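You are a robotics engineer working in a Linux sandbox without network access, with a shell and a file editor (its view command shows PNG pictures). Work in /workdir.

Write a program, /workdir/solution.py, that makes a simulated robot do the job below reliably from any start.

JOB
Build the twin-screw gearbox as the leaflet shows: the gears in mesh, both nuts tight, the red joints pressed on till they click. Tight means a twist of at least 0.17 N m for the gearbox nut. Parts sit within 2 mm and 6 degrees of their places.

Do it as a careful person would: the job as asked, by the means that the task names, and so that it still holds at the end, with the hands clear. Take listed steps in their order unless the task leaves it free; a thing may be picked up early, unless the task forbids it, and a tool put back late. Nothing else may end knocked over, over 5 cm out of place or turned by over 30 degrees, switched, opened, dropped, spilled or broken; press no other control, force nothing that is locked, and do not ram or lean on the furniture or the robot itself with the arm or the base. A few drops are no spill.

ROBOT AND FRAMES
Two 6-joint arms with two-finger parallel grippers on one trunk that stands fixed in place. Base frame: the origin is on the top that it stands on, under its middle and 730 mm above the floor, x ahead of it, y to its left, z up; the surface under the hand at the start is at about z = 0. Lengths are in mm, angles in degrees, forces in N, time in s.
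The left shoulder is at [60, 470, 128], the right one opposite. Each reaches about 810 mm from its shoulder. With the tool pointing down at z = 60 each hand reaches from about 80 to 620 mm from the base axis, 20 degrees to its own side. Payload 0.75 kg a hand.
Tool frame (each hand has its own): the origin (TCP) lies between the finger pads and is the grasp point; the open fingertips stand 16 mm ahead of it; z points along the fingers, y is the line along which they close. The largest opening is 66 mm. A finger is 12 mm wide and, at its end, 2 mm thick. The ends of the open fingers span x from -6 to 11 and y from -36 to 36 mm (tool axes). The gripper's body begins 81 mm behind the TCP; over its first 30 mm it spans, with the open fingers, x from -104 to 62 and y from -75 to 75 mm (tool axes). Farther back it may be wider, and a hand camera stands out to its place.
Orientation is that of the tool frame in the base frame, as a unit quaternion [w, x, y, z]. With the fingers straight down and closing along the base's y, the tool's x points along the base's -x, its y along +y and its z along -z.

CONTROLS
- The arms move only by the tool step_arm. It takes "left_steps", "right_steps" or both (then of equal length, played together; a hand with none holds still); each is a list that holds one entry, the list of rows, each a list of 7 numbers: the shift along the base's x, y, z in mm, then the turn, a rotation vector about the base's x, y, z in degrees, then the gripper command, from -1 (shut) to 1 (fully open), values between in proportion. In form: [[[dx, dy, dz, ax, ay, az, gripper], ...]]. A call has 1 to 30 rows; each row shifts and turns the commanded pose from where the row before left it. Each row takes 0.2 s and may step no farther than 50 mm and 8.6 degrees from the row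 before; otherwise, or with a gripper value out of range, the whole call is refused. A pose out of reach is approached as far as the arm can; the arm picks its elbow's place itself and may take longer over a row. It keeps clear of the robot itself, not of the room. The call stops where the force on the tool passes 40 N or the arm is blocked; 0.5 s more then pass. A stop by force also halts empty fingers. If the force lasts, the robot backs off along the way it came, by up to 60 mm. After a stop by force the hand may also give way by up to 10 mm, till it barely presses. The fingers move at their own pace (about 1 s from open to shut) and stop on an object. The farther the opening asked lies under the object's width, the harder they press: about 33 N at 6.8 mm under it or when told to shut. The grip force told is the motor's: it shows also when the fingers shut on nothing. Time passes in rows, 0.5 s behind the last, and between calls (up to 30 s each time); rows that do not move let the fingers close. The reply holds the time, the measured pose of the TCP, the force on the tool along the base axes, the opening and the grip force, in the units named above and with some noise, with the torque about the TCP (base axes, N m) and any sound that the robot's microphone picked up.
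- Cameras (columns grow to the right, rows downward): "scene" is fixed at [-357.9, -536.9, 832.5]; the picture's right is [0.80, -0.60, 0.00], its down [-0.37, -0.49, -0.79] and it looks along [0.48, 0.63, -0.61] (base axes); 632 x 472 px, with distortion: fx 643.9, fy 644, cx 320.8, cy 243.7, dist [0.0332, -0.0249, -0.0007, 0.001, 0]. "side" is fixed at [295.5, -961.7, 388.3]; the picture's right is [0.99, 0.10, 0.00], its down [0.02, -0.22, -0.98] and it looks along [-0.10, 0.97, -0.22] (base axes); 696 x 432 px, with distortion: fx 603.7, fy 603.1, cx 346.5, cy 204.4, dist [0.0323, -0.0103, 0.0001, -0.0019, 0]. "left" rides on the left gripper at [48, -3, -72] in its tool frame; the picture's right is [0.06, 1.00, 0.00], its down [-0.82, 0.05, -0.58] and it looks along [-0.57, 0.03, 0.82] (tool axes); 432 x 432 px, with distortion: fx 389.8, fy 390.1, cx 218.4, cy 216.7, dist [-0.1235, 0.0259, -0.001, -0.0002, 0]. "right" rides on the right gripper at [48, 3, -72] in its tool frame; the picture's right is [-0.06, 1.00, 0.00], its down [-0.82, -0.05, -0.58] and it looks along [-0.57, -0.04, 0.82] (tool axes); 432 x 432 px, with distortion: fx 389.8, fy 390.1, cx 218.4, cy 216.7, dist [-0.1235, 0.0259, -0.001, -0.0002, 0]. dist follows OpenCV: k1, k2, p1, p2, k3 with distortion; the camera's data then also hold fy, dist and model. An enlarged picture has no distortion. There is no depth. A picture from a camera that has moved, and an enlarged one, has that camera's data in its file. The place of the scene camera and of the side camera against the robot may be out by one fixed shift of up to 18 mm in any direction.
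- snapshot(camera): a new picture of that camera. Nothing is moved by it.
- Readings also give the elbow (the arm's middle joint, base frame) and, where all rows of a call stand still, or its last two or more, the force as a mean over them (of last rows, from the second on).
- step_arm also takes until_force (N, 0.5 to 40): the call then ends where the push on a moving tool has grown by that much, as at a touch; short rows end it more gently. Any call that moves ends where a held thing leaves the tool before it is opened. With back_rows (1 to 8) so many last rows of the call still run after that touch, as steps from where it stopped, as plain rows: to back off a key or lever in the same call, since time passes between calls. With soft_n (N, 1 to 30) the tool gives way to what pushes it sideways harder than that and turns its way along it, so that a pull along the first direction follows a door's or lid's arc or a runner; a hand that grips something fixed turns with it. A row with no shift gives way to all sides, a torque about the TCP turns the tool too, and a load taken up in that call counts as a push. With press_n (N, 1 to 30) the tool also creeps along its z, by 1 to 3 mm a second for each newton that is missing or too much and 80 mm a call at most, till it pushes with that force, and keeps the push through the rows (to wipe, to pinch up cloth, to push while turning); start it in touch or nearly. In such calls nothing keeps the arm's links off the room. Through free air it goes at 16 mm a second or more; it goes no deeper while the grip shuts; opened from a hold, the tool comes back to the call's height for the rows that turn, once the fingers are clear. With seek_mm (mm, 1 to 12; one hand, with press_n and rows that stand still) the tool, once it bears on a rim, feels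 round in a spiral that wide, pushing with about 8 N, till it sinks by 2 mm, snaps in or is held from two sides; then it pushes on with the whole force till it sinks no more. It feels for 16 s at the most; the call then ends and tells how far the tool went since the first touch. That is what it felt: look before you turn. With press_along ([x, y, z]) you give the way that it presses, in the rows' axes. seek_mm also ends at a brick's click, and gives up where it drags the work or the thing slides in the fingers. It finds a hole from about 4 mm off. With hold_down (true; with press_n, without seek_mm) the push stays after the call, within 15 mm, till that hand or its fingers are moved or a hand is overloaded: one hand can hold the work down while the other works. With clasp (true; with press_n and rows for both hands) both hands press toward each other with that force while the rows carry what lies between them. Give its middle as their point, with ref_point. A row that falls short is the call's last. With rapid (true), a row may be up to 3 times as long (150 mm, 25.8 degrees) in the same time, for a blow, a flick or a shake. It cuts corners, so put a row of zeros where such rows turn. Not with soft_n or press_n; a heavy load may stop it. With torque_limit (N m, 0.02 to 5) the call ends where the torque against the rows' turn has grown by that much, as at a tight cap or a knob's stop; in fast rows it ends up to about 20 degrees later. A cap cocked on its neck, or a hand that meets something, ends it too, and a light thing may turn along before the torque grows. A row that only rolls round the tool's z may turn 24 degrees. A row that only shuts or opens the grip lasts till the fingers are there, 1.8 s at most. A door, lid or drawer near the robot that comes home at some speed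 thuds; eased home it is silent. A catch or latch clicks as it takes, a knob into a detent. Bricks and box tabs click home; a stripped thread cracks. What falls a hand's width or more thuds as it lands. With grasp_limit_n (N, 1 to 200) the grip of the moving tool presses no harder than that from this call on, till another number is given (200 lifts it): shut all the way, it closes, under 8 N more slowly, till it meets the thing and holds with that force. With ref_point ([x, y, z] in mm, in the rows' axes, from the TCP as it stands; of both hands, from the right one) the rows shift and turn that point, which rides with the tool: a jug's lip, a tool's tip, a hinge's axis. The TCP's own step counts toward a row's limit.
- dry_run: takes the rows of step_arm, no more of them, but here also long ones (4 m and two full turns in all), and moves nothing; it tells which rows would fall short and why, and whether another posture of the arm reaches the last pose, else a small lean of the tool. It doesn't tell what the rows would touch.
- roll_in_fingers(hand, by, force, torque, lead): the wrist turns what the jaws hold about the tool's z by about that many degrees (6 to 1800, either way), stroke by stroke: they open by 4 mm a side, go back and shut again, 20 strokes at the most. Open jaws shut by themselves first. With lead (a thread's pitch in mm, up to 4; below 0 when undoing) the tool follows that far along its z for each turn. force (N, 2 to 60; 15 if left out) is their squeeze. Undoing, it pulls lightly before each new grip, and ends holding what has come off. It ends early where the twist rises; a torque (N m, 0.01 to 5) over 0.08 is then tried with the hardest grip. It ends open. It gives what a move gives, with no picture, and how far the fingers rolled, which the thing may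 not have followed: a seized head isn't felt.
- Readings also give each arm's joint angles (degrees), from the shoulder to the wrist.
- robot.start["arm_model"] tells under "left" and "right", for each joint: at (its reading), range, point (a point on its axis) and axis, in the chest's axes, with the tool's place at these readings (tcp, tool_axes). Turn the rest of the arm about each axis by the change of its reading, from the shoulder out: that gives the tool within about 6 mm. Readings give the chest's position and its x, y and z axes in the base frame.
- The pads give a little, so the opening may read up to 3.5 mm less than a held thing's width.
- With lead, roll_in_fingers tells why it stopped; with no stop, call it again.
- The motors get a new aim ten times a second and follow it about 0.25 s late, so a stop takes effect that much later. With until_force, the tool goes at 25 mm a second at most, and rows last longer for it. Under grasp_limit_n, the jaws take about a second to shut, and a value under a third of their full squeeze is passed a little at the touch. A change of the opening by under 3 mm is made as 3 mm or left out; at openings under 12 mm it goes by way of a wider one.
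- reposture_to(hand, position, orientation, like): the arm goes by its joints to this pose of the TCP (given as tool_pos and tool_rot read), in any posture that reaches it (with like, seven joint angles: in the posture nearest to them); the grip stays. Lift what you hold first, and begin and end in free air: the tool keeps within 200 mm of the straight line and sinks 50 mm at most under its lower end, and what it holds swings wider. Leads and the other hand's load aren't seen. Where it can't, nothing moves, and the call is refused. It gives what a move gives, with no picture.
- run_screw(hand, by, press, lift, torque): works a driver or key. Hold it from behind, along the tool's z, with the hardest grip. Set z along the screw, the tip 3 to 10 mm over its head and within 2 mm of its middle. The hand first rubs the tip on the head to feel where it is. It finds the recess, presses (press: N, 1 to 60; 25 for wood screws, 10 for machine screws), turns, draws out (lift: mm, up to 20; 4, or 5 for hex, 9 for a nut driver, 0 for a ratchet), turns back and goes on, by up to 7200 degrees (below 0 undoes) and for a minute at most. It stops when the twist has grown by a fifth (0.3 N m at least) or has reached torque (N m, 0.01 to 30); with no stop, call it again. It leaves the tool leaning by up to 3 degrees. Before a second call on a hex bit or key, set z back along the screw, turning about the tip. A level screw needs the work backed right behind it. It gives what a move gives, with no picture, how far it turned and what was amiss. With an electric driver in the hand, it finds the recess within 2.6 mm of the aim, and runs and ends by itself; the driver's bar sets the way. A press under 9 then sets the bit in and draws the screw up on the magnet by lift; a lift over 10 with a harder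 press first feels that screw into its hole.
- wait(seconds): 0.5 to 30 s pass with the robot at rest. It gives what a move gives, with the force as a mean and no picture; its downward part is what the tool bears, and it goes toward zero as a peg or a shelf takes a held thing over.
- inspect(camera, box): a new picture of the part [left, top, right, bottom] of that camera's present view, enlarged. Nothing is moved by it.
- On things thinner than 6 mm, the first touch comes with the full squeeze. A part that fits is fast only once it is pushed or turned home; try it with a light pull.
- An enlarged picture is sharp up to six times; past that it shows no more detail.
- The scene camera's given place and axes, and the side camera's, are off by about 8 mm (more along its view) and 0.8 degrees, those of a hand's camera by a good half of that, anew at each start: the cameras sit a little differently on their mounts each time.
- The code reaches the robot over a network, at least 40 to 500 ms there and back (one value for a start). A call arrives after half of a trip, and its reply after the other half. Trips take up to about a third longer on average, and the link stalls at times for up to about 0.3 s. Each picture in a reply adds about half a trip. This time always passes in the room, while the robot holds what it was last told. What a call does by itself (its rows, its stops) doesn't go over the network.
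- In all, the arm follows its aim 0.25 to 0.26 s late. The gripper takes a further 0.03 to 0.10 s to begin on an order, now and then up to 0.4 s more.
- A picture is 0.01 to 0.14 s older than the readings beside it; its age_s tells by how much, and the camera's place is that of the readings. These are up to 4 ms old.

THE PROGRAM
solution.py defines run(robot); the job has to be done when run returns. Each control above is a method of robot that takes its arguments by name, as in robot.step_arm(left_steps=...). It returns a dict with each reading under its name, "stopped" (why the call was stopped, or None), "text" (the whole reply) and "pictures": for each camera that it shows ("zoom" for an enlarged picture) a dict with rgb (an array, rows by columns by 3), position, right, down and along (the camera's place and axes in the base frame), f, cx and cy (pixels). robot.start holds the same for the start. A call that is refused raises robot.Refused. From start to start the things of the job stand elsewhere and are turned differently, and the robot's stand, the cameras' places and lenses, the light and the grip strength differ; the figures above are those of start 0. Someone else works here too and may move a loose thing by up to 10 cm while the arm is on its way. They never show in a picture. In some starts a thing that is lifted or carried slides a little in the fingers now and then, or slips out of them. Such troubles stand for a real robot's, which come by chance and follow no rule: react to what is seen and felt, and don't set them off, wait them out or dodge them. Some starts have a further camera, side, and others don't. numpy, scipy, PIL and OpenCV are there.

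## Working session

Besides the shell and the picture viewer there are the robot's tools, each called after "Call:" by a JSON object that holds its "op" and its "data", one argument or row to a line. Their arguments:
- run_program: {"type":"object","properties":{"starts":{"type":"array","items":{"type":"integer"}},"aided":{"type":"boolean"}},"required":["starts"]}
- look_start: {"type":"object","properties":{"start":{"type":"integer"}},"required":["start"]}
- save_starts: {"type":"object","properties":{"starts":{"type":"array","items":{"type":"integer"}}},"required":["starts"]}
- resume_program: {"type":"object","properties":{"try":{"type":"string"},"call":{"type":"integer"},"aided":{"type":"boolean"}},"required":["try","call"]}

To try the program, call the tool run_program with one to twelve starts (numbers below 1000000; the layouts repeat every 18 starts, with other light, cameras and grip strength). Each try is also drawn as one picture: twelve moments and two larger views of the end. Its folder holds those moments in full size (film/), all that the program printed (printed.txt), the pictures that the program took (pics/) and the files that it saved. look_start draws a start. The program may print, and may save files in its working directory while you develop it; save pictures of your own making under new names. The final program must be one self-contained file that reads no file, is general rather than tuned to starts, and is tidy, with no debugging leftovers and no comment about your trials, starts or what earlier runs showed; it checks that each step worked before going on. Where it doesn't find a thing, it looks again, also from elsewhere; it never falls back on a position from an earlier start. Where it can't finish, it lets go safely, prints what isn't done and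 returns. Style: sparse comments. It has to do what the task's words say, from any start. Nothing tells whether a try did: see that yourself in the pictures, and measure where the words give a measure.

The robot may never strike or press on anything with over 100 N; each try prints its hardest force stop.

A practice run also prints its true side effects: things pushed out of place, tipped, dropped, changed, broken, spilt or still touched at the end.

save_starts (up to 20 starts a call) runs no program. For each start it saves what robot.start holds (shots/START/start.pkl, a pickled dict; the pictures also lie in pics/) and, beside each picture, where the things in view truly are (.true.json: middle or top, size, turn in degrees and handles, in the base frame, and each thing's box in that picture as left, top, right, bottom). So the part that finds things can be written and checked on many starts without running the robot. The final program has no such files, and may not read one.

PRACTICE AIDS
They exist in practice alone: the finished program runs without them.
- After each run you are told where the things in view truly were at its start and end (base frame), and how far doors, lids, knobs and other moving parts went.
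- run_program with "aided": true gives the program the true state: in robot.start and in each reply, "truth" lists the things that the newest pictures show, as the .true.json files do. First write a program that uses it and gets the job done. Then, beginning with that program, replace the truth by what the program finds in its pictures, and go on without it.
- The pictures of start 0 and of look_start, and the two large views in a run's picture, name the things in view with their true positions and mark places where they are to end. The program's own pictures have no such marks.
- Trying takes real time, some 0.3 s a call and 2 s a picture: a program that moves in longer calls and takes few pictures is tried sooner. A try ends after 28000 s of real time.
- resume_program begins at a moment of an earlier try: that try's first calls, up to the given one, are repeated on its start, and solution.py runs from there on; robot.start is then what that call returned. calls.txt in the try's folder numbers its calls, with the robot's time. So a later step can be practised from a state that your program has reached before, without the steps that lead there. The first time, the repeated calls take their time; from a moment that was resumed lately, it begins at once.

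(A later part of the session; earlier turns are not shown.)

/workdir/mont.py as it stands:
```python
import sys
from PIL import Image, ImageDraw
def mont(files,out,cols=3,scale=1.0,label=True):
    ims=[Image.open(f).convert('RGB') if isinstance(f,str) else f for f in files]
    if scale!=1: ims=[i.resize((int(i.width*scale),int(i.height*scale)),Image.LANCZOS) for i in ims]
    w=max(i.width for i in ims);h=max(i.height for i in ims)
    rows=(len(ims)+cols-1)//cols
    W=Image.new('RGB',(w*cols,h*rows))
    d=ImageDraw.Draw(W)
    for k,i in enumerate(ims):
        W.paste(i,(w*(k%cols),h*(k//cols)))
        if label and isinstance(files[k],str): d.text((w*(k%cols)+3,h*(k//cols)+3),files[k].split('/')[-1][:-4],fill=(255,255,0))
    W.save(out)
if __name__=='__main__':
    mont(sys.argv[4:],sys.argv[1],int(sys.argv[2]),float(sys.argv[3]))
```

```bash
cd /workdir; awk '/^\[[0-9]+\] nut/{p=1} p' runs/022_start16/say.txt | grep -v "  base\|  hold\| rolled" | cut -c1-230
```

```text
[280] nut [230.86 241.38   0.  ] [ 0.   -0.01  1.  ] left direct 0.13 0.0 lean 0.0 [ 52.99  -1.66 130.33  -0.76  52.16 -29.33]
[282]  pick 0.83 [ 0.14 -0.09  0.09  0.31  0.03 -0.03]
[284]  at [-0.61 -0.48  1.03 -0.07  0.1   0.19]
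[287]  insert 0.24 [ 46.69  10.02  91.34  -1.23  78.49 105.72]
[293]   line [-0.05  0.55  1.29  0.04 -0.12  0.23]
[294]   gate 12.2 [-0.07 -0.31  8.19 -0.17  0.02 -0.33] [ 0.1 -1.3  3.7]
[295]   seat [-0.07 -0.53  6.49 -0.26 -0.04 -0.33] [ 0.6 -0.1  5.2] 23.1
[296]   seen [-0.09 -0.54  6.34  0.19  0.   -0.65]
[300]   measured 6.1 0.82 [-0.45 -0.1   6.09  0.41 -0.1  -0.77]
[304]   measured 6.1 0.83 [-0.49 -0.07  6.08  0.35 -0.1  -0.71]
[308]   grip [ 0.17 -0.54 -1.28 -0.1   0.08  0.2 ] 23.1 33.0
[317]   grip [-0.18 -0.45 -1.03  0.13  0.2  -0.1 ] 23.1 33.0
[325]   grip [-0.25 -0.55  0.24 -0.14 -0.17 -0.32] 23.3 33.3
[336]   grip [-0.22 -0.12 -1.49 -0.35  0.12 -0.15] 23.3 32.9
[343]   grip [-0.49  0.16  0.37 -0.42  0.03 -0.  ] 23.3 33.3
[351]   grip [-0.25  0.09 -1.19 -0.07 -0.08 -0.25] 23.1 33.0
[361]   grip [-0.14 -0.48  0.16  0.02 -0.14 -0.  ] 23.1 33.1
[373]   grip [-0.05 -0.6  -0.78 -0.07 -0.08 -0.09] 23.1 32.7
[374]    ! step_arm stopped in row 13 (left hand): the torque grew by the amount asked; the commanded pose is now the measured one {}
[382]   grip [-0.19 -0.7  -0.55 -0.51  0.09 -0.57] 23.3 32.5
[398]   twists 0.25 [0.14 0.19 0.12 0.14 0.15 0.12 0.12 0.2  0.2  0.17 0.19 0.15 0.22 0.22 0.27 0.29] [-0.13  1.1  -0.12] [ 4.3 -4.  -0.1]
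[404]   grip [-0.38 -0.41 -0.84  0.26  0.39  0.16] 23.3 33.3
[410]   twists 0.29 [0.24 0.2  0.28 0.29 0.32 0.26] [-0.28 -0.7  -0.89] [ 0.5 -0.8  3.7]
[414]   measured 0 0.86 [-0.36 -0.39  0.22  0.39 -0.39  3.4 ]
[417] nut [428.87  48.66   0.  ] [0. 0. 1.] left direct 0.01 0.0 lean 0.0 [48.53 47.99 50.23 -0.52 82.31 64.01]
[419]  pick 0.81 [-0.09  0.04  0.4  -0.13  0.07 -0.02]
[423]  at [ 0.15  0.46  0.61 -0.07  0.17  0.01]
[426]  insert 0.09 [ 24.87  -7.93 112.64  -1.27  75.71 -60.85]
[432]   line [ 0.26 -0.56  4.24  0.02 -0.25 -0.08]
[433]   gate 12.2 [ 0.32  0.01  6.54 -0.38 -0.2   0.11] [ 0.4 -1.1  8.1]
[434]   seen [ 0.02 -0.3   5.98  0.52 -0.05  0.45]
[438]   measured 6.1 0.85 [-0.01 -0.3   6.11  0.54  0.03  0.39]
[442]   measured 6.1 0.84 [-0.04 -0.2   6.37  0.5  -0.12  0.55]
[447]   grip [ 0.1   0.22 -0.18  0.29 -0.1  -0.2 ] 22.9 33.0
[459]   grip [-0.14  0.42 -0.21 -0.01 -0.21  0.5 ] 23.1 32.8
[467]   grip [-0.22  0.6  -1.17  0.23  0.31  0.1 ] 23.1 33.2
[475]   grip [ 0.05  0.25 -0.99 -0.22 -0.12 -0.1 ] 23.1 33.5
[483]   grip [-0.14  0.06 -1.35  0.13  0.1   0.16] 23.1 32.5
[495]   grip [-0.01  0.13  0.74 -0.27 -0.23 -0.1 ] 23.3 33.5
[506]   grip [-0.56  0.89 -0.84  0.18  0.2   0.16] 23.3 33.3
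[517]   grip [ 0.1   0.31 -0.89  0.24  0.04 -0.1 ] 23.1 32.9
[518]    ! step_arm stopped in row 8 (left hand): the torque grew by the amount asked; the commanded pose is now the measured one {}
[525]   grip [-0.25  0.35  0.49 -0.22 -0.12 -0.26] 23.3 32.8
[541]   twists 0.23 [0.14 0.14 0.13 0.11 0.1  0.11 0.1  0.17 0.15 0.13 0.22 0.2  0.23 0.23 0.26 0.21] [-0.22  1.04  1.35] [-0.2 -0.2 -3.2]
[551]   grip [ 0.6  -0.27 -0.78  0.33  0.26 -0.4 ] 23.3 32.9
[567]   twists 0.27 [0.15 0.24 0.25 0.23 0.32 0.26 0.22 0.24 0.25 0.19 0.18 0.18 0.17 0.16 0.15 0.15] [ 0.51 -1.24 -0.62] [-1.1 -1.5  2.2]
[573]   grip [-0.15  0.4  -1.87  0.18  0.2   0.05] 23.1 33.5
[578]   twists 0.31 [0.16 0.28 0.27 0.33 0.36] [ 0.16  0.09 -2.08] [ 0.4 -0.6  2.5]
[582]   measured 0 0.84 [ 0.07 -0.19  0.42 -0.03 -0.14  3.55]
[585] bush [385.5  123.79   0.  ] [0. 0. 1.] left direct 0.13 0.0 lean 0.0 [ 46.9   29.85  82.53  -0.83  68.52 -44.41]
[588]  pick 0.8 [ 0.43 -0.34 -0.3   0.04 -0.13  0.  ]
[590]  at [ 0.51 -0.59  0.71 -0.07  0.01  0.14]
[593]  insert 0.28 [41.51  4.09 96.33 -0.92 79.73 99.72]
[600]   line [ 0.46 -0.09  3.58  0.05  0.03 -0.1 ]
[601]   gate 29 [ 0.46  0.57 24.2  -0.2   0.02  0.27] [-0.2  0.4  3.2]
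[602]   gate 7 [ 0.04  0.08  1.05 -0.19  0.01  0.32] [-0.6 -1.4  2.7]
[603]   seat [ 0.01  0.2  -0.05 -0.19  0.01  0.32] [-2.1  0.9  8.5] 15.5
[604]   seen [ 0.32  0.51 -0.44  0.11 -0.58  0.29]
[608]   measured 0 0.86 [ 0.35  0.31 -0.15  0.44 -0.22 -0.  ]
[611] bush [482.74 314.58   0.  ] [0. 0. 1.] left direct 0.0 0.0 lean 0.0 [19.49 24.66 91.15 -0.54 64.51 78.07]
[613]  pick 0.8 [ 0.11  0.06  0.02 -0.15  0.06  0.  ]
[615]  at [ 0.3  -0.13 -0.64  0.17  0.17  0.05]
[618]  insert 8.51 [ 31.75  -4.39 106.93  -0.78  77.89 -59.94]
[627]   line [ 0.54 -0.08  1.83 -0.16 -0.25  0.08]
[628]   gate 29 [ 0.12  0.8  23.41  0.18  0.23 -0.07] [ 0.3 -0.6  2.6]
[629]   gate 7 [ 0.14 -0.78  1.96 -0.06 -0.02 -0.02] [ 0.5 -1.6  2.5]
[630]   seat [0.27 0.13 0.76 0.02 0.06 0.15] [-2.4 -0.8 13.7] 15.5
[631]   seen [-0.02  0.43  0.35  0.02  0.1   0.07]
[635]   measured 0 0.83 [-0.19  0.34  0.07 -0.17 -0.01  0.  ]
[638] joint [316.69  83.36   0.  ] [ 0.07  1.   -0.  ] left MOVE 25.85 3.08 lean 105.0 [ 59.23  33.63  77.19  -9.42  82.   146.  ]
[640]  pick 0.75 [ 0.46 -0.43  0.45 -0.39  0.03  0.08]
[642]  at [ 0.42  0.47 -1.01 -0.07 -0.29  0.09]
[645]  put down at [322.99  77.5    7.5 ] [-0.87 -0.5   0.  ] 10.45
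[650]  down [ 0.27 -1.    0.74 -0.38  0.08  0.1 ] [-0.3  0.9  9.2]
[656] joint [307.83  70.22   0.  ] [-0.86 -0.5   0.01] left direct 14.79 6.65 lean 45.0 [ 77.1   38.11  81.44 -43.62  81.25 -59.14]
[658]  pick 0.67 [ 0.07  0.22  0.58  0.32 -0.57 -0.05]
[661]  at [-0.49 -0.85  0.32 -0.18 -0.09 -0.01]
[664]  insert 8.14 [ 64.91   3.39 106.33 -46.44  79.64 105.66]
[673]   line [ 0.18  0.5   2.35  0.11 -0.07 -0.15]
[674]   gate 12 [ 0.76 -0.42  9.15  0.21 -0.2   0.02] [-0.1  0.1  5.5]
[675]   seat [ 0.09 -0.42  5.56  0.22 -0.31 -0.23] [-2.9  1.1  8.8] 13.4
[676]   seat [ 0.09 -0.42  5.35  0.22 -0.31 -0.23] [-2.5  0.8  9.9] 13.4
[677]   seen [ 0.65 -0.25  5.09  0.23 -0.22 -0.3 ]
[681]   measured 3.0 0.8 [-0.65 -0.09  5.11 -0.14 -0.92  0.  ]
[687]   line [-0.24  0.12  2.75 -0.12 -0.12  0.11]
[688]   gate 12 [ 0.8  -0.88  6.66  0.1  -0.29 -0.3 ] [-2.1  2.1  5.1]
[689]   seat [ 0.35 -0.16  4.87  0.36 -0.34 -0.57] [-3.3  0.2 12.1] 13.7
[690]   seat [ 0.51 -0.02  4.58  0.43 -0.44 -0.68] [-3.9 -0.4 13.2] 13.7
[691]   seen [ 0.42 -0.09  4.68 -0.11  0.11 -0.75]
[695]   measured 3.0 0.81 [-0.84  0.48  4.65 -0.28 -0.57  0.  ]
[698]   measured 3.0 0.71 [ 0.04 -0.02  4.82 -0.17 -0.72  0.  ]
[701]   press 8 [ 2.16 -1.2   4.73 -0.32 -0.67  0.14] [ 0.6 -0.8 10.3] None | ['clock: 1353.7', "left joints allow a turn about the tool's z of: [270.0, -70.0]"]
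[702]    ! step_arm None {'heard': 'snap'}
[702]   press 14 [ 2.61 -1.79  0.14 -0.57 -0.94  0.15] [ 2.1 -2.7 16.6] None | ['clock: 1355.8', "left joints allow a turn about the tool's z of: [270.0, -70.0]", 'heard: snap']
[703]   press 22 [ 4.77 -2.96 -0.18 -1.3  -1.75  0.16] [ 2.4 -0.3 25.3] None | ['clock: 1358.0', "left joints allow a turn about the tool's z of: [270.0, -70.0]"]
[704]   press 30 [ 7.2  -4.3  -0.69 -1.98 -2.4   0.07] [-0.1  0.9 31.5] None | ['clock: 1360.2', "left joints allow a turn about the tool's z of: [270.0, -70.0]"]
[707]   measured 0 0.72 [-0.38  0.15  0.24  0.83  1.26 -0.  ]
[712] joint [232.96  33.76   0.  ] [-0.17  0.98 -0.01] left direct 20.11 12.32 lean -45.0 [ 56.13  13.4  124.52  84.56  26.63 -94.52]
[715]  pick 0.83 [ 0.74 -0.34 -0.42  0.37  0.07  0.19]
[718]  at [-0.86 -0.28 -0.29 -0.07  0.23 -0.05]
[721]  insert 7.97 [ 48.71  17.47  88.42 -29.74 111.24 -44.97]
[727]   line [-0.07 -0.08  2.58 -0.    0.09  0.02]
[728]   gate 12 [-0.16 -0.51  8.69  0.11 -0.22  0.16] [ 1.  -0.7  6.4]
[729]   seat [ 0.32  0.45  5.3   0.19 -0.87  0.24] [ 0.4 -1.7 10.1] 13.4
[730]   seat [ 0.17  0.59  4.81  0.26 -0.73  0.13] [ 0.8 -0.7 12.3] 13.4
[731]   seen [-0.07  0.3   4.42  0.11 -0.46  0.18]
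[735]   measured 3.0 0.81 [-0.19 -0.3   4.71  0.81 -0.2   0.  ]
[738]   measured 3.0 0.65 [-0.12 -0.12  4.86  0.6  -0.27 -0.  ]
[741]   press 8 [ 1.88  0.22  4.25 -0.34 -0.49  0.07] [ 1.3 -0.8 10.7] None | ['clock: 1418.7', "left joints allow a turn about the tool's z of: [110.0, -230.0]"]
[742]    ! step_arm None {'heard': 'snap'}
[742]   press 14 [ 2.96 -0.52  0.05 -0.51 -0.81  0.08] [ 2.   0.6 17.4] None | ['clock: 1420.9', "left joints allow a turn about the tool's z of: [110.0, -230.0]", 'heard: snap']
[743]   press 22 [ 4.9  -0.9  -0.34 -1.   -1.61  0.25] [ 2.2  0.2 23.7] None | ['clock: 1423.1', "left joints allow a turn about the tool's z of: [110.0, -230.0]"]
[744]   press 30 [ 7.33 -0.94 -0.61 -1.33 -2.26  0.25] [ 0.   1.3 33.2] None | ['clock: 1425.2', "left joints allow a turn about the tool's z of: [110.0, -230.0]"]
[747]   measured 0 0.65 [-0.36 -0.01  0.23  0.1   1.62  0.  ]
```

View /workdir/runs/022_start16/film.png

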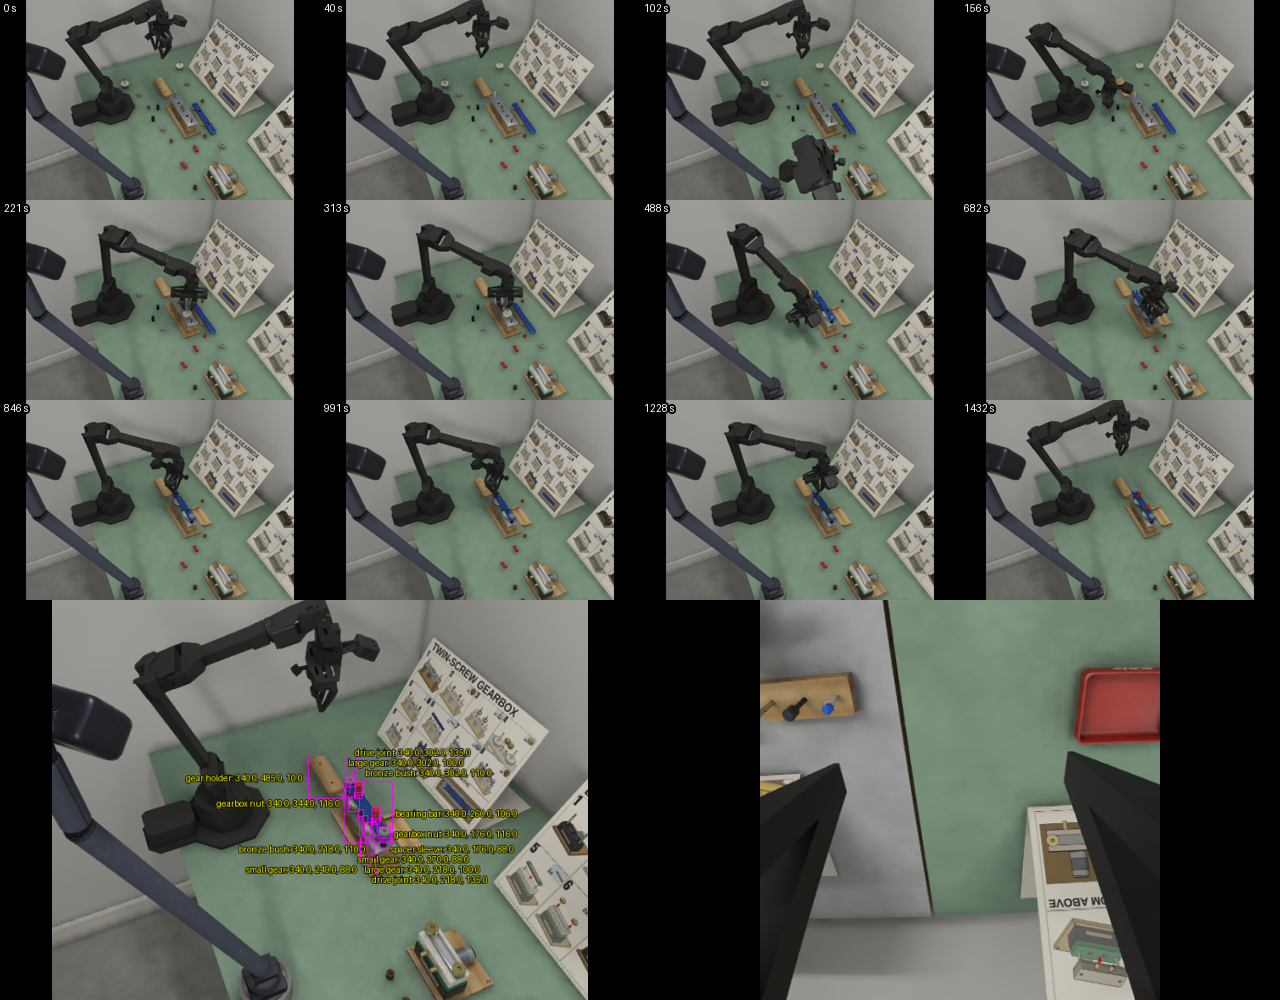

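```bash
cd /workdir && for r in 0 1 10 16; do ls -la --time-style=full-iso runs/022_start$r/{say.txt,log.pkl,film.png,ck_00*,ck_04*,ck_08*,solution.py} 2>/dev/null | awk '{print $7,$9}' | cut -c1-8,19-; ls runs/022_start$r/pics | wc -l; done; grep "twists\|FAILED" runs/022_start0/say.txt runs/022_start10/say.txt | cut -c1-220
```

```text
05:38:17 runs/022_start0/ck_00.0_50.pkl
05:44:02 runs/022_start0/ck_04.0_152.pkl
05:49:41 runs/022_start0/ck_08.0_260.pkl
00:00:00 runs/022_start0/film.png
06:37:37 runs/022_start0/log.pkl
06:37:33 runs/022_start0/say.txt
05:35:20 runs/022_start0/solution.py
436
05:38:06 runs/022_start1/ck_00.0_47.pkl
05:45:41 runs/022_start1/ck_04.0_169.pkl
00:00:00 runs/022_start1/film.png
05:54:32 runs/022_start1/log.pkl
05:54:05 runs/022_start1/say.txt
05:35:18 runs/022_start1/solution.py
238
05:38:07 runs/022_start10/ck_00.0_50.pkl
05:44:49 runs/022_start10/ck_04.0_158.pkl
05:50:13 runs/022_start10/ck_08.0_259.pkl
00:00:00 runs/022_start10/film.png
06:41:57 runs/022_start10/log.pkl
06:41:57 runs/022_start10/say.txt
05:35:17 runs/022_start10/solution.py
416
05:37:49 runs/022_start16/ck_00.0_44.pkl
05:42:57 runs/022_start16/ck_04.0_141.pkl
05:48:02 runs/022_start16/ck_08.0_248.pkl
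00:00:00 runs/022_start16/film.png
06:23:04 runs/022_start16/log.pkl
06:23:00 runs/022_start16/say.txt
05:35:20 runs/022_start16/solution.py
368
runs/022_start0/say.txt:[269] FAILED the left arm was stopped: stopped in row 6 (left hand): the held thing left the tool; the commanded pose is now the measured one
runs/022_start0/say.txt:[438]   twists 0.2 [0.14 0.19 0.23 0.17 0.21 0.17 0.16 0.18 0.14 0.18 0.17 0.1  0.14 0.17 0.14 0.15] [ 0.88  2.05 -0.41] [ 3.4 -4.6  0.3]
runs/022_start0/say.txt:[452]   twists 0.29 [0.16 0.25 0.24 0.28 0.28 0.27 0.31] [ 0.07  0.26 -0.74] [ 1.8 -2.9 -0.5]
runs/022_start0/say.txt:[581]   twists 0.28 [0.12 0.14 0.19 0.19 0.18 0.21 0.19 0.2  0.25 0.25 0.25 0.27 0.3  0.26 0.25 0.31] [-0.11  1.23  0.77] [0.4 0.2 0. ]
runs/022_start0/say.txt:[681] FAILED the joint cannot be grasped
runs/022_start0/say.txt:[687] FAILED the joint cannot be grasped
runs/022_start0/say.txt:[707] FAILED the joint does not show in the fingers
runs/022_start0/say.txt:[713] FAILED the joint does not show in the fingers
runs/022_start0/say.txt:[780] FAILED the joint does not go in
runs/022_start10/say.txt:[409]   twists 0.2 [0.08 0.09 0.11 0.14 0.13 0.16 0.19 0.2  0.18 0.21 0.2  0.2  0.17 0.19 0.19 0.16] [-2.03  0.91 -0.84] [2.3 3.8 0.2]
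runs/022_start10/say.txt:[434]   twists 0.21 [0.14 0.13 0.11 0.12 0.09 0.11 0.09 0.12 0.13 0.16 0.15 0.23 0.15 0.23 0.23 0.2 ] [-1.8   0.82  1.26] [-1.9 -1.8 -0.3]
runs/022_start10/say.txt:[456]   twists 0.17 [0.14 0.21 0.2  0.13 0.16 0.14 0.07 0.1  0.1  0.11 0.17 0.14] [-3.05  0.16 -4.31] [1.3 4.1 2.8]
runs/022_start10/say.txt:[478]   twists 0.2 [0.17 0.19 0.19 0.15 0.17 0.13 0.08 0.08 0.07 0.06 0.11 0.11 0.2  0.19 0.21 0.22] [-2.    0.59 -1.35] [2.2 5.  0.5]
runs/022_start10/say.txt:[499]   twists 0.22 [0.16 0.21 0.26 0.19 0.2  0.17 0.18 0.14 0.16 0.08 0.11 0.12 0.16 0.17 0.16 0.23] [-0.6   1.25  0.58] [0.3 1.4 2.3]
runs/022_start10/say.txt:[521]   twists 0.25 [0.17 0.27 0.28 0.24 0.23 0.2  0.19 0.21 0.16 0.11 0.1  0.08 0.07 0.13 0.1  0.11] [-2.47  0.67  0.47] [2.5 6.5 1.2]
runs/022_start10/say.txt:[534]   twists 0.28 [0.2  0.22 0.28 0.33 0.28 0.23] [-0.81  0.73 -1.12] [-2.5 -4.8  0.5]
runs/022_start10/say.txt:[664]   twists 0.26 [0.14 0.18 0.18 0.19 0.18 0.2  0.23 0.2  0.24 0.22 0.22 0.29 0.24 0.27 0.21 0.22] [-0.33  0.76 -1.39] [-0.3 -0.2  3.5]
runs/022_start10/say.txt:[685]   twists 0.26 [0.15 0.18 0.16 0.12 0.11 0.14 0.12 0.15 0.14 0.21 0.23 0.25 0.21 0.28 0.27 0.26] [-0.35  0.08 -0.96] [-1.7  1.3  0.1]
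runs/022_start10/say.txt:[705]   twists 0.24 [0.17 0.2  0.18 0.2  0.21 0.17 0.1  0.15 0.14 0.15 0.13 0.18 0.2  0.21 0.27 0.28] [-0.5   0.88 -0.46] [-2.9  2.9 -0.3]
runs/022_start10/say.txt:[840] FAILED the joint does not show at its place
runs/022_start10/say.txt:[860] FAILED the left arm was stopped: stopped in row 4 (left hand): the held thing left the tool; the commanded pose is now the measured one
runs/022_start10/say.txt:[888] FAILED the right arm was stopped: stopped in row 4 (right hand): the force on the tool passed its limit at 40 N (the readings are from after the stop); the commanded pose is now the measure
runs/022_start10/say.txt:[893] FAILED the joint slid in the fingers
runs/022_start10/say.txt:[924] FAILED the left arm was stopped: stopped in row 4 (left hand): the force on the tool passed its limit at 42 N (the readings are from after the stop); the commanded pose is now the measured 
runs/022_start10/say.txt:[926] FAILED the left arm was stopped: out of reach
runs/022_start10/say.txt:[953] FAILED the left arm was stopped: stopped in row 4 (left hand): the force on the tool passed its limit at 41 N (the readings are from after the stop); the commanded pose is now the measured 
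```

```bash
cd /workdir && awk '/^\[[0-9]+\] joint/{p=1} p' runs/022_start0/say.txt | grep -v "  base\|  hold\| rolled\|press [23]" | cut -c1-170; echo; awk '/^\[[0-9]+\] joint/{p=1} p' runs/022_start10/say.txt | grep -v "  base\|  hold\| rolled\|press [23]" | cut -c1-170
```

```text
[698] joint [ 153.69 -128.81    0.  ] [ 0.89 -0.45 -0.01] right direct 19.18 9.68 lean -45.0 [  53.28   28.85  100.47   39.1    86.58 -103.44]
[702]  pick 0.8 [ 1.17  0.52  0.42 -0.3  -0.6   0.74]
[704]  at [ 0.41  0.39 -0.04 -0.1   0.28 -0.04]
[707] FAILED the joint does not show in the fingers
[709]  insert 9.56 [ 83.38  41.52  47.81 -45.57  84.02 -93.87]
[713] FAILED the joint does not show in the fingers
[715]  put down at [170.  10.   0.] [0. 0. 1.] 4.71
[720]  down [ 0.42  0.86 -0.56 -0.1  -0.09 -0.19] [-0.5 -2.2  5.4]
[727] joint [169.38   9.52   0.  ] [-0. -0.  1.] left direct 0.29 0.0 lean 0.0 [ 76.63  28.57  82.34  -3.2   73.83 -58.95]
[729]  pick 0.73 [-0.21 -0.14  0.7   0.23 -0.3  -0.  ]
[731]  at [-0.27 -0.66  0.87  0.    0.1   0.05]
[734]  insert 0.36 [ 59.54  23.9   65.75  -3.31  95.15 101.69]
[741]   line [-0.56  0.16  4.08  0.11 -0.01 -0.02]
[742]   gate 12 [ 0.96 -1.32 11.34 -0.38 -0.33  0.04] [ 3.  -3.7 11.9]
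[743]    ! step_arm stopped in row 2 (left hand): it sank and bears again, or is held from two sides; the commanded pose is now the measured one {}
[743]   seek [ 0.44 -0.77  4.92 -0.32 -0.18  0.09] [-0.2  0.9  1.3] stopped in row 2 (left hand): it sank and bears again, or is held from two sides; the commanded pose i
[744]   seat [-0.   -0.1   5.12 -0.32 -0.18  0.09] [-3.1  4.2 -2.1] 13.4
[745]   seat [ 0.    0.    5.12 -0.32 -0.18  0.09] [ 1.4 -2.2  1.4] 13.4
[746]   seen [ 0.29 -0.62  4.98  0.09 -0.33  0.02]
[750]   measured 3.0 0.74 [ 0.14 -0.04  5.4   1.1   0.8   0.  ]
[757]   line [ 0.06 -0.05  0.78 -0.03 -0.1  -0.24]
[758]   gate 12 [-0.1  -0.76  9.21 -0.1  -0.22  0.01] [ 2.2 -1.9  5.1]
[759]   seat [ 0.53 -0.4   5.94 -0.2  -0.27  0.04] [ 0.9 -0.6  8.3] 13.4
[760]   seat [ 0.61 -0.46  5.46 -0.27 -0.41  0.04] [ 0.  -0.7 10. ] 13.4
[761]   seen [ 0.19 -0.77  6.07 -0.34 -0.46  0.07]
[767]   line [0.43 0.14 2.31 0.02 0.04 0.43]
[768]   gate 12 [ 0.6  -0.67  9.08  0.1  -0.2  -0.15] [ 1.5 -1.8  5.8]
[769]   seat [-0.13 -0.25  5.63 -0.04 -0.14 -0.11] [ 0.7 -0.1  9.4] 13.4
[770]   seat [-0.14 -0.37  4.64 -0.36 -0.27 -0.19] [ 0.9 -2.1 13.3] 13.4
[771]   seen [ 0.18 -0.89  5.78 -0.4  -0.48 -0.22]
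[775]   measured 3.0 0.71 [-0.06  0.04  5.08 -0.98 -0.41 -0.  ]
[780] FAILED the joint does not go in
[782]  insert 1.61 [59.11 23.64 66.43 -1.99 93.89 41.27]
[793]   line [-0.47 -0.04  2.01  0.21 -0.01 -0.02]
[794]   gate 12 [-0.5  -0.77 10.2  -0.38 -0.18 -0.43] [ 4.3 -8.   3.3]
[795]    ! step_arm stopped in row 2 (left hand): it sank and bears again, or is held from two sides; the commanded pose is now the measured one {}
[795]   seek [ 0.89  1.04  1.54 -2.45 -1.06 -1.83] [-0.2  0.6  0.3] stopped in row 2 (left hand): it sank and bears again, or is held from two sides; the commanded pose i
[796]   seen [ 0.42  0.12  1.89 -3.13 -0.42 -1.79]
[800]   measured 3.0 0.69 [-0.07 -0.36  1.76 -1.92 -0.92  0.  ]
[803]   measured 3.0 0.71 [-0.15 -0.41  1.78 -2.05 -0.43 -0.  ]
[806]    ! step_arm None {'heard': 'snap'}
[806]   press 8 [ 0.94 -1.26 -0.06 -0.55 -0.32  0.38] [ 0.6 -1.7  8.8] None | ['clock: 1803.1', "left joints allow a turn about the tool's z of: [270.0, -70.0]", 'heard: 
[807]   press 14 [ 1.85 -2.34 -0.15 -1.14 -0.69  0.3 ] [ 1.7 -2.6 16.7] None | ['clock: 1805.5', "left joints allow a turn about the tool's z of: [270.0, -70.0]"]
[812]   measured 0 0.7 [ 0.06  0.22 -0.17 -0.19  0.02 -0.  ]
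[815] joint [221.16 135.57   0.  ] [-0.37 -0.93 -0.01] left direct 13.65 5.85 lean 45.0 [ 77.9   39.01  80.31 -26.43 104.92 -30.73]
[817]  pick 0.66 [-0.01 -0.2  -0.21 -0.08  0.03 -0.06]
[819]  at [-0.95  0.12 -0.86  0.04  0.21 -0.  ]
[822]  insert 7.82 [ 36.39  -6.99 118.89  45.78  54.02 -82.29]
[828]   line [-0.25 -0.71  2.27 -0.3  -0.12 -0.11]
[829]   gate 12 [ 0.17 -0.38  9.26 -0.39 -0.11  0.38] [-2.2  2.7  7.1]
[830]   seat [ 0.28 -0.75  6.18 -0.8  -0.05  0.57] [-0.8  2.9  9. ] 13.4
[831]   seat [ 0.23 -0.67  5.95 -0.82 -0.16  0.35] [-2.2  2.8  8.9] 13.4
[832]   seen [0.29 1.03 5.99 0.97 0.38 0.42]
[836]   measured 3.0 0.75 [ 0.19  0.91  6.26  0.08 -0.33 -0.  ]
[850]   line [-1.34  0.5   0.04  0.2   0.39 -0.05]
[851]   gate 12 [ 0.88 -1.26  9.79 -0.37  0.06  0.06] [ 0.7 -0.1  4.9]
[852]    ! step_arm stopped in row 2 (left hand): it sank and bears again, or is held from two sides; the commanded pose is now the measured one {'heard': 'snap'}
[852]   seek [ 0.47 -0.1  -0.12 -0.55  0.28  2.91] [ 3.8 -1.3 -0.1] stopped in row 2 (left hand): it sank and bears again, or is held from two sides; the commanded pose i
[853]   seen [ 0.36  0.16  0.24  2.38 -0.2   3.23]
[857]   measured 3.0 0.81 [-0.16  0.32  0.18  0.83 -0.8  -0.  ]
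[860]   measured 3.0 0.65 [ 0.22  0.41  0.41  1.25 -1.1  -0.  ]
[863]   press 8 [ 2.   -0.94 -0.2  -0.49 -0.37  0.25] [-0.1  1.2  9.3] None | ['clock: 1916.0', "left joints allow a turn about the tool's z of: [130.0, -210.0]"]
[864]   press 14 [ 3.15 -1.15 -0.07 -0.9  -0.78  0.27] [ 1.3 -0.9 16.6] None | ['clock: 1918.4', "left joints allow a turn about the tool's z of: [130.0, -210.0]"]
[869]   measured 0 0.65 [ 0.09 -0.06 -0.04 -0.57  0.55  0.  ]

[791] joint [234.2  143.33   0.  ] [ 0.81  0.59 -0.  ] left MOVE 28.76 5.44 lean 75.0 [ 51.12  -0.41 134.98  42.65  24.12  48.58]
[793]  pick 0.52 [ 0.08  0.77  0.48 -0.59  0.8  -0.2 ]
[795]  at [-0.57  0.62 -0.03  0.19  0.07 -0.04]
[798]  put down at [222.99 197.5    7.5 ] [-0.87 -0.5   0.  ] 10.53
[802]  down [ 0.82 -1.4   0.72 -0.31 -0.32 -0.15] [-1.8 -0.3 15.6]
[808] joint [214.16 184.88   0.  ] [-0.87 -0.5   0.  ] left direct 11.89 3.74 lean 45.0 [ 88.65  18.97 115.75 -42.46  74.06 -37.16]
[810]  pick 0.63 [-0.92  0.02 -0.44 -0.06  0.09 -0.22]
[812]  at [ 0.11 -0.29  0.44 -0.11  0.12 -0.07]
[815]  insert 8.16 [ 74.75  43.67  42.65 -46.23 102.18 101.15]
[822]   line [-0.34 -0.27  0.55  0.07 -0.06 -0.25]
[823]   gate 12 [-0.1   0.26  9.46 -0.02  0.14  0.13] [ 0.9 -8.4  5.8]
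[824]   seat [-0.23 -0.25  8.44 -0.5   0.03 -0.18] [  3.8 -15.6   4.3] 13.5
[825]   seat [ 0.59 -0.64  8.24 -0.71 -0.3  -0.05] [ 0.9 -5.8  7. ] 13.5
[826]   seen [ 0.33 -0.46  8.19 -0.59 -0.58 -0.37]
[833]   line [0.43 0.18 2.   0.   0.03 0.01]
[834]   gate 12 [ 0.85 -0.19 10.31 -0.16 -0.29  0.07] [  4.2 -13.6   2.9]
[835]    ! step_arm stopped in row 2 (left hand): it sank and bears again, or is held from two sides; the commanded pose is now the measured one {'heard': 'snap'}
[835]   seek [ 2.31 -0.67 -0.36 -1.06 -1.2  -0.4 ] [-0.4 -1.7  3.5] stopped in row 2 (left hand): it sank and bears again, or is held from two sides; the commanded pose i
[836]   seen [-1.55 -0.46 -0.07 -1.83  2.63 -0.54]
[840]   measured 3.0 0.31 [-1.67  1.22 -0.92 -0.51  0.24 -0.  ]
[840]   measured 7.0 0.08 [-0.35  0.59  7.41 -0.15  0.19 -0.  ]
[840]   measured 12 0.24 [-2.2   1.52 16.04 -0.18  2.56 -0.  ]
[840] FAILED the joint does not show at its place
[848] joint [ 415.29 -150.08    0.  ] [-0.36  0.93 -0.  ] left direct 16.92 9.1 lean -45.0 [ 51.5   57.77  44.42  45.88  46.35 -27.23]
[851]  pick 0.78 [ 0.1  -0.26  0.14  0.05  0.02  0.14]
[853]  at [0.24 0.16 0.14 0.33 0.11 0.05]
[856]  insert 7.91 [ 47.3   11.05  97.55  42.83  42.85 114.35]
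[860]    ! step_arm stopped in row 4 (left hand): the held thing left the tool; the commanded pose is now the measured one {'heard': 'thud'}
[860] FAILED the left arm was stopped: stopped in row 4 (left hand): the held thing left the tool; the commanded pose is now the measured one
[868] joint [218.62   7.4    0.  ] [-0.02 -1.   -0.  ] right direct 12.59 3.75 lean 45.0 [ 64.78  16.78 119.54  83.49  15.28  77.51]
[872]  pick 0.69 [1.07 0.87 1.3  0.49 0.01 0.14]
[874]  at [ 0.41 -0.56 -0.73 -0.28  0.07  0.15]
[877]  insert 8.82 [ 47.99  22.97  78.07  43.04  57.99 -73.84]
[888]    ! step_arm stopped in row 4 (right hand): the force on the tool passed its limit at 40 N (the readings are from after the stop); the commanded pose is now the me
[888] FAILED the right arm was stopped: stopped in row 4 (right hand): the force on the tool passed its limit at 40 N (the readings are from after the stop); the commande
[890]  insert 10.57 [ 76.86  41.35  47.83 -48.11  90.04  89.89]
[893] FAILED the joint slid in the fingers
[895]  put down at [210.  30.   0.] [0. 0. 1.] 4.37
[899]  down [ 1.49  1.22  0.85  0.36 -0.16  0.04] [-1.8 -0.7  5.5]
[907] joint [211.24  31.25   0.  ] [0. 0. 1.] left direct 1.36 0.0 lean 0.0 [ 72.17  26.46  84.97  -2.03  68.04 -60.15]
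[909]  pick 0.68 [-0.38 -0.57  0.99 -0.   -0.07  0.  ]
[911]  at [-0.48 -0.64  0.48 -0.16  0.19 -0.09]
[914]  insert 1.62 [  59.42   39.23   39.22   -1.64  100.82 -117.91]
[924]    ! step_arm stopped in row 4 (left hand): the force on the tool passed its limit at 42 N (the readings are from after the stop); the commanded pose is now the mea
[924] FAILED the left arm was stopped: stopped in row 4 (left hand): the force on the tool passed its limit at 42 N (the readings are from after the stop); the commanded 
[926] FAILED the left arm was stopped: out of reach
[927]  put down at [210.  30.   0.] [0. 0. 1.] 0.04
[931]  down [-0.78  0.97 -3.44  0.2   0.29  0.1 ] [-0.2  3.8  0.5]
[937] joint [209.02  31.19   0.  ] [ 0. -0.  1.] left direct 1.36 0.0 lean 0.0 [ 72.11  26.67  84.58  -1.82  68.31 -15.28]
[939]  pick 0.69 [0.04 0.69 0.56 0.07 0.06 0.  ]
[941]  at [ 0.81 -0.24  0.58 -0.24 -0.18 -0.08]
[944]  insert 1.53 [ 58.87  39.81  38.22  -1.97 101.24 106.74]
[953]    ! step_arm stopped in row 4 (left hand): the force on the tool passed its limit at 41 N (the readings are from after the stop); the commanded pose is now the mea
[953] FAILED the left arm was stopped: stopped in row 4 (left hand): the force on the tool passed its limit at 41 N (the readings are from after the stop); the commanded 
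[955]  insert 3.28 [ 58.9   40.74  36.55  -1.8  101.79  46.81]
```

```bash
cd /workdir && for r in 0 16; do ls -la --time-style=full-iso runs/022_start$r/ck_* | awk '{print substr($7,1,5),$9}' | sed 's/runs.*ck_//' | tr '\n' ' '; echo; done; cat logs.py; cat dev.py | head -60
```

```text
05:38 00.0_50.pkl 05:40 01.0_80.pkl 05:41 02.0_104.pkl 05:42 03.0_129.pkl 05:44 04.0_152.pkl 05:45 05.0_178.pkl 05:47 06.0_206.pkl 05:48 07.0_233.pkl 05:49 08.0_260.pkl 05:51 09.0_303.pkl 05:53 09.5_330.pkl 06:04 10.0_456.pkl 06:05 10.5_479.pkl 06:15 11.0_585.pkl 06:18 12.0_629.pkl 06:20 13.0_678.pkl 06:31 13.5_800.pkl 06:32 14.0_812.pkl 06:36 14.5_857.pkl 
05:37 00.0_44.pkl 05:39 01.0_68.pkl 05:40 02.0_93.pkl 05:41 03.0_117.pkl 05:42 04.0_141.pkl 05:44 05.0_173.pkl 05:45 06.0_198.pkl 05:47 07.0_222.pkl 05:48 08.0_248.pkl 05:49 09.0_277.pkl 05:50 09.5_300.pkl 05:59 10.0_414.pkl 06:00 10.5_438.pkl 06:12 11.0_582.pkl 06:14 12.0_608.pkl 06:16 13.0_635.pkl 06:19 13.5_695.pkl 06:20 14.0_707.pkl 06:22 14.5_735.pkl 
from dev import *
SH={'base':BASE,**{k.name+'-':k.toothless for k in KINDS},**{k.name:k.shape for k in KINDS}}
class Log:
    def __init__(s,run):
        s.d=pickle.load(open(glob.glob(f'/workdir/runs/{run}/log.pkl')[0],'rb'));s.fits=s.d['fits'];s.moves=s.d['moves'];s.c={}
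    def view(s,n):
        if n not in s.c:
            p=s.d['pics'][n];s.c[n]=View(dict(rgb=cv2.imdecode(p['jpg'],1),f=p['f'],cx=p['c'][0],cy=p['c'][1]),p['camera'],[Body(f,T) for f,T in zip(FINGERS.values(),p['fingers'])]);s.c[n].n=n
        return s.c[n]
    def bodies(s,bs): return [Body(SH[n],T) for n,T in bs if n in SH]
    def call(s,f): return s.d['pics'][f['views'][0]]['call']
    def draw(s,f,scale=1,k=0,im=None,col=(255,0,255)):
        return overlay(s.view(f['views'][k]),s.bodies(f['bodies']),s.bodies(f['others']),scale,'' if im else '%d %s %s %.2f n%d'%(s.d['pics'][f['views'][k]]['call'],f['who'][:22],f['bodies'][0][0],f['score'],f['count']),col,im)
    def best(s,test=lambda f:True):
        b={}
        for f in s.fits:
            key=(tuple(f['views']),f['bodies'][0][0])
            if test(f) and (key not in b or f['score']>b[key]['score']): b[key]=f
        return list(b.values())
    def calls(s,lo,hi,scale=1):
        ims={}
        for f in s.best():
            for k,n in enumerate(f['views']):
                if lo<=s.d['pics'][n]['call']<=hi:
                    ims[n]=s.draw(f,scale,k,ims.get(n),(0,255,255) if n in ims else (255,0,255))
        return [ims[n] for n in sorted(ims)]
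def sheet(ims,cols=4,out='/tmp/m.png',scale=1):
    ims=[np.array(i) for i in ims];h=max(i.shape[0] for i in ims);w=max(i.shape[1] for i in ims)
    ims=[np.pad(i,((0,h-i.shape[0]),(0,w-i.shape[1]),(0,0))) for i in ims]
    cols=min(cols,len(ims))
    while len(ims)%cols: ims.append(ims[0]*0)
    M=Image.fromarray(np.vstack([np.hstack(ims[i:i+cols]) for i in range(0,len(ims),cols)]))
    (M if scale==1 else M.resize((int(M.width*scale),int(M.height*scale)),Image.LANCZOS)).save(out)
if __name__=='__main__':
    a=sys.argv;sheet(Log(a[1]).calls(int(a[2]),int(a[3])),int(a[4]) if len(a)>4 else 4,scale=float(a[5]) if len(a)>5 else 1)
import glob,pickle,os,sys,json,__main__
for _f in sorted(glob.glob('/workdir/src/*.py')): exec(compile(open(_f).read(),_f,'exec'))
from PIL import Image
from mont import mont
np.set_printoptions(precision=2,suppress=True,linewidth=200)
def cam_pose(p):
    l,_,r=np.linalg.svd(np.c_[p['right'],p['down'],p['along']]);return pose(l@r,p['position'])
def tool_pose(r,h):
    w,x,y,z=r[h+'_tool_rot'];return pose(Rotation.from_quat([x,y,z,w]).as_matrix(),r[h+'_tool_pos'])
def undist(p,k=.92):
    if 'dist' not in p: return p
    K=np.array([[p['f'],0,p['cx']],[0,p['fy'],p['cy']],[0,0,1]]);N=np.array([[p['f']*k,0,p['cx']],[0,p['f']*k,p['cy']],[0,0,1]])
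    m=cv2.initUndistortRectifyMap(K,p['dist'],None,N,p['rgb'].shape[1::-1],cv2.CV_32FC1)
    q={a:b for a,b in p.items() if a!='dist'};q['f']=p['f']*k;q['rgb']=cv2.remap(p['rgb'],*m,cv2.INTER_CUBIC,borderMode=cv2.BORDER_REPLICATE);return q
def overlay(v,bodies,others=(),s=1,text='',col=(255,0,255),im=None):
    im=cv2.resize(v.rgb,None,fx=s,fy=s,interpolation=cv2.INTER_CUBIC) if im is None else np.array(im)
    if bodies:
        P,_=v.outline(bodies,others)
        for u in ((v.project(P)+.5)*s-.5).round().astype(int): im[u[1],u[0]]=col
    if text: cv2.putText(im,text,(3,12),cv2.FONT_HERSHEY_SIMPLEX,.4,(255,255,0),1)
    return Image.fromarray(im)
def refine(make,p0,sd,cases,iters=6,sig=(3,2,1.4,1,1,.7)):
    Shape.frozen={}
    """cases: dicts views, T, modes, arg, others. make(p,arg)->list of Body in frame T. Joint LS of shape params and poses."""
    keys=list(sd);p=dict(p0);k=len(keys)
    for c in cases: c.setdefault('a',np.zeros(c['modes'].shape[1]))
    for s in sig:
        A=np.diag([1/sd[q]**2 for q in keys]);b=np.array([(p0[q]-p[q])/sd[q]**2 for q in keys]);keep=[];sc=[]
        for c in cases:
            T=moved(c['T'],c['modes']@c['a']);m=c['modes'].shape[1];H=np.zeros((k+m,k+m));g=np.zeros(k+m)
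            B=lambda p:[Body(sh,T@t) for sh,t in make(p,c.get('arg'))]
            for v in c['views']:
                P,Tn=v.outline(B(p),c.get('others',()))
                if len(P)<5: continue
                u,n,rate=v.linearise(P,Tn,T[:3,3]);off,w=v.match(u,n,s);sc.append(w.mean())
                cols=[]
                for q in keys:
                    e=sd[q]*.01;al=np.vstack([np.c_[apply(t,x[0]),x[1]@t[:3,:3].T] for sh,t in B({**p,q:p[q]+e}) for x in [sh.edges(apply(inv(t),v.camera[:3,3]),v.f/4)]])
                    d,i=cKDTree(np.c_[al[:,:3],al[:,3:]*3]).query(np.c_[P,Tn*3]);x=((v.project(al[i,:3])-u)*n).sum(1);cols.append(x/e*(abs(x)<1.5))
                J=np.c_[np.array(cols).T,np.einsum('ni,nij->nj',n,rate)@c['modes']]
                H+=(J.T*w)@J/(4*s*s);g+=(J.T*w)@off/(4*s*s)
            Hm=np.linalg.inv(H[k:,k:]+np.eye(m));gm=g[k:]-c['a']
            A+=H[:k,:k]-H[:k,k:]@Hm@H[k:,:k];b+=g[:k]-H[:k,k:]@Hm@gm;keep.append((Hm,gm,H[k:,:k]))
        d=np.linalg.solve(A,b)
        for q,x in zip(keys,d): p[q]+=x
        for c,(Hm,gm,C) in zip(cases,keep): c['a']=c['a']+Hm@(gm-C@d)
    for c in cases: c['fit']=moved(c['T'],c['modes']@c['a'])
    print({q:'%.3f+-%.3f'%(p[q],e) for q,e in zip(keys,np.sqrt(np.diag(np.linalg.inv(A))))},'score %.2f'%np.mean(sc))
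    return p
for _n in ("View","Body","Shape"): globals()[_n].__module__="dev"
def say(*a): print(*[round(float(x),2) if isinstance(x,(float,np.floating)) else x for x in a])
def checkpoint(*a): pass
def load_ck(pat):
    import io,zlib
    class U(pickle.Unpickler):
        def persistent_load(s,p): return None if p=='robot' else globals()[p[1:]] if p[0]=='C' else {k.name:k for k in KINDS}[p[1:]]
    return U(io.BytesIO(zlib.decompress(open(sorted(glob.glob('/workdir/runs/'+pat))[0],'rb').read()))).load()[0]
```

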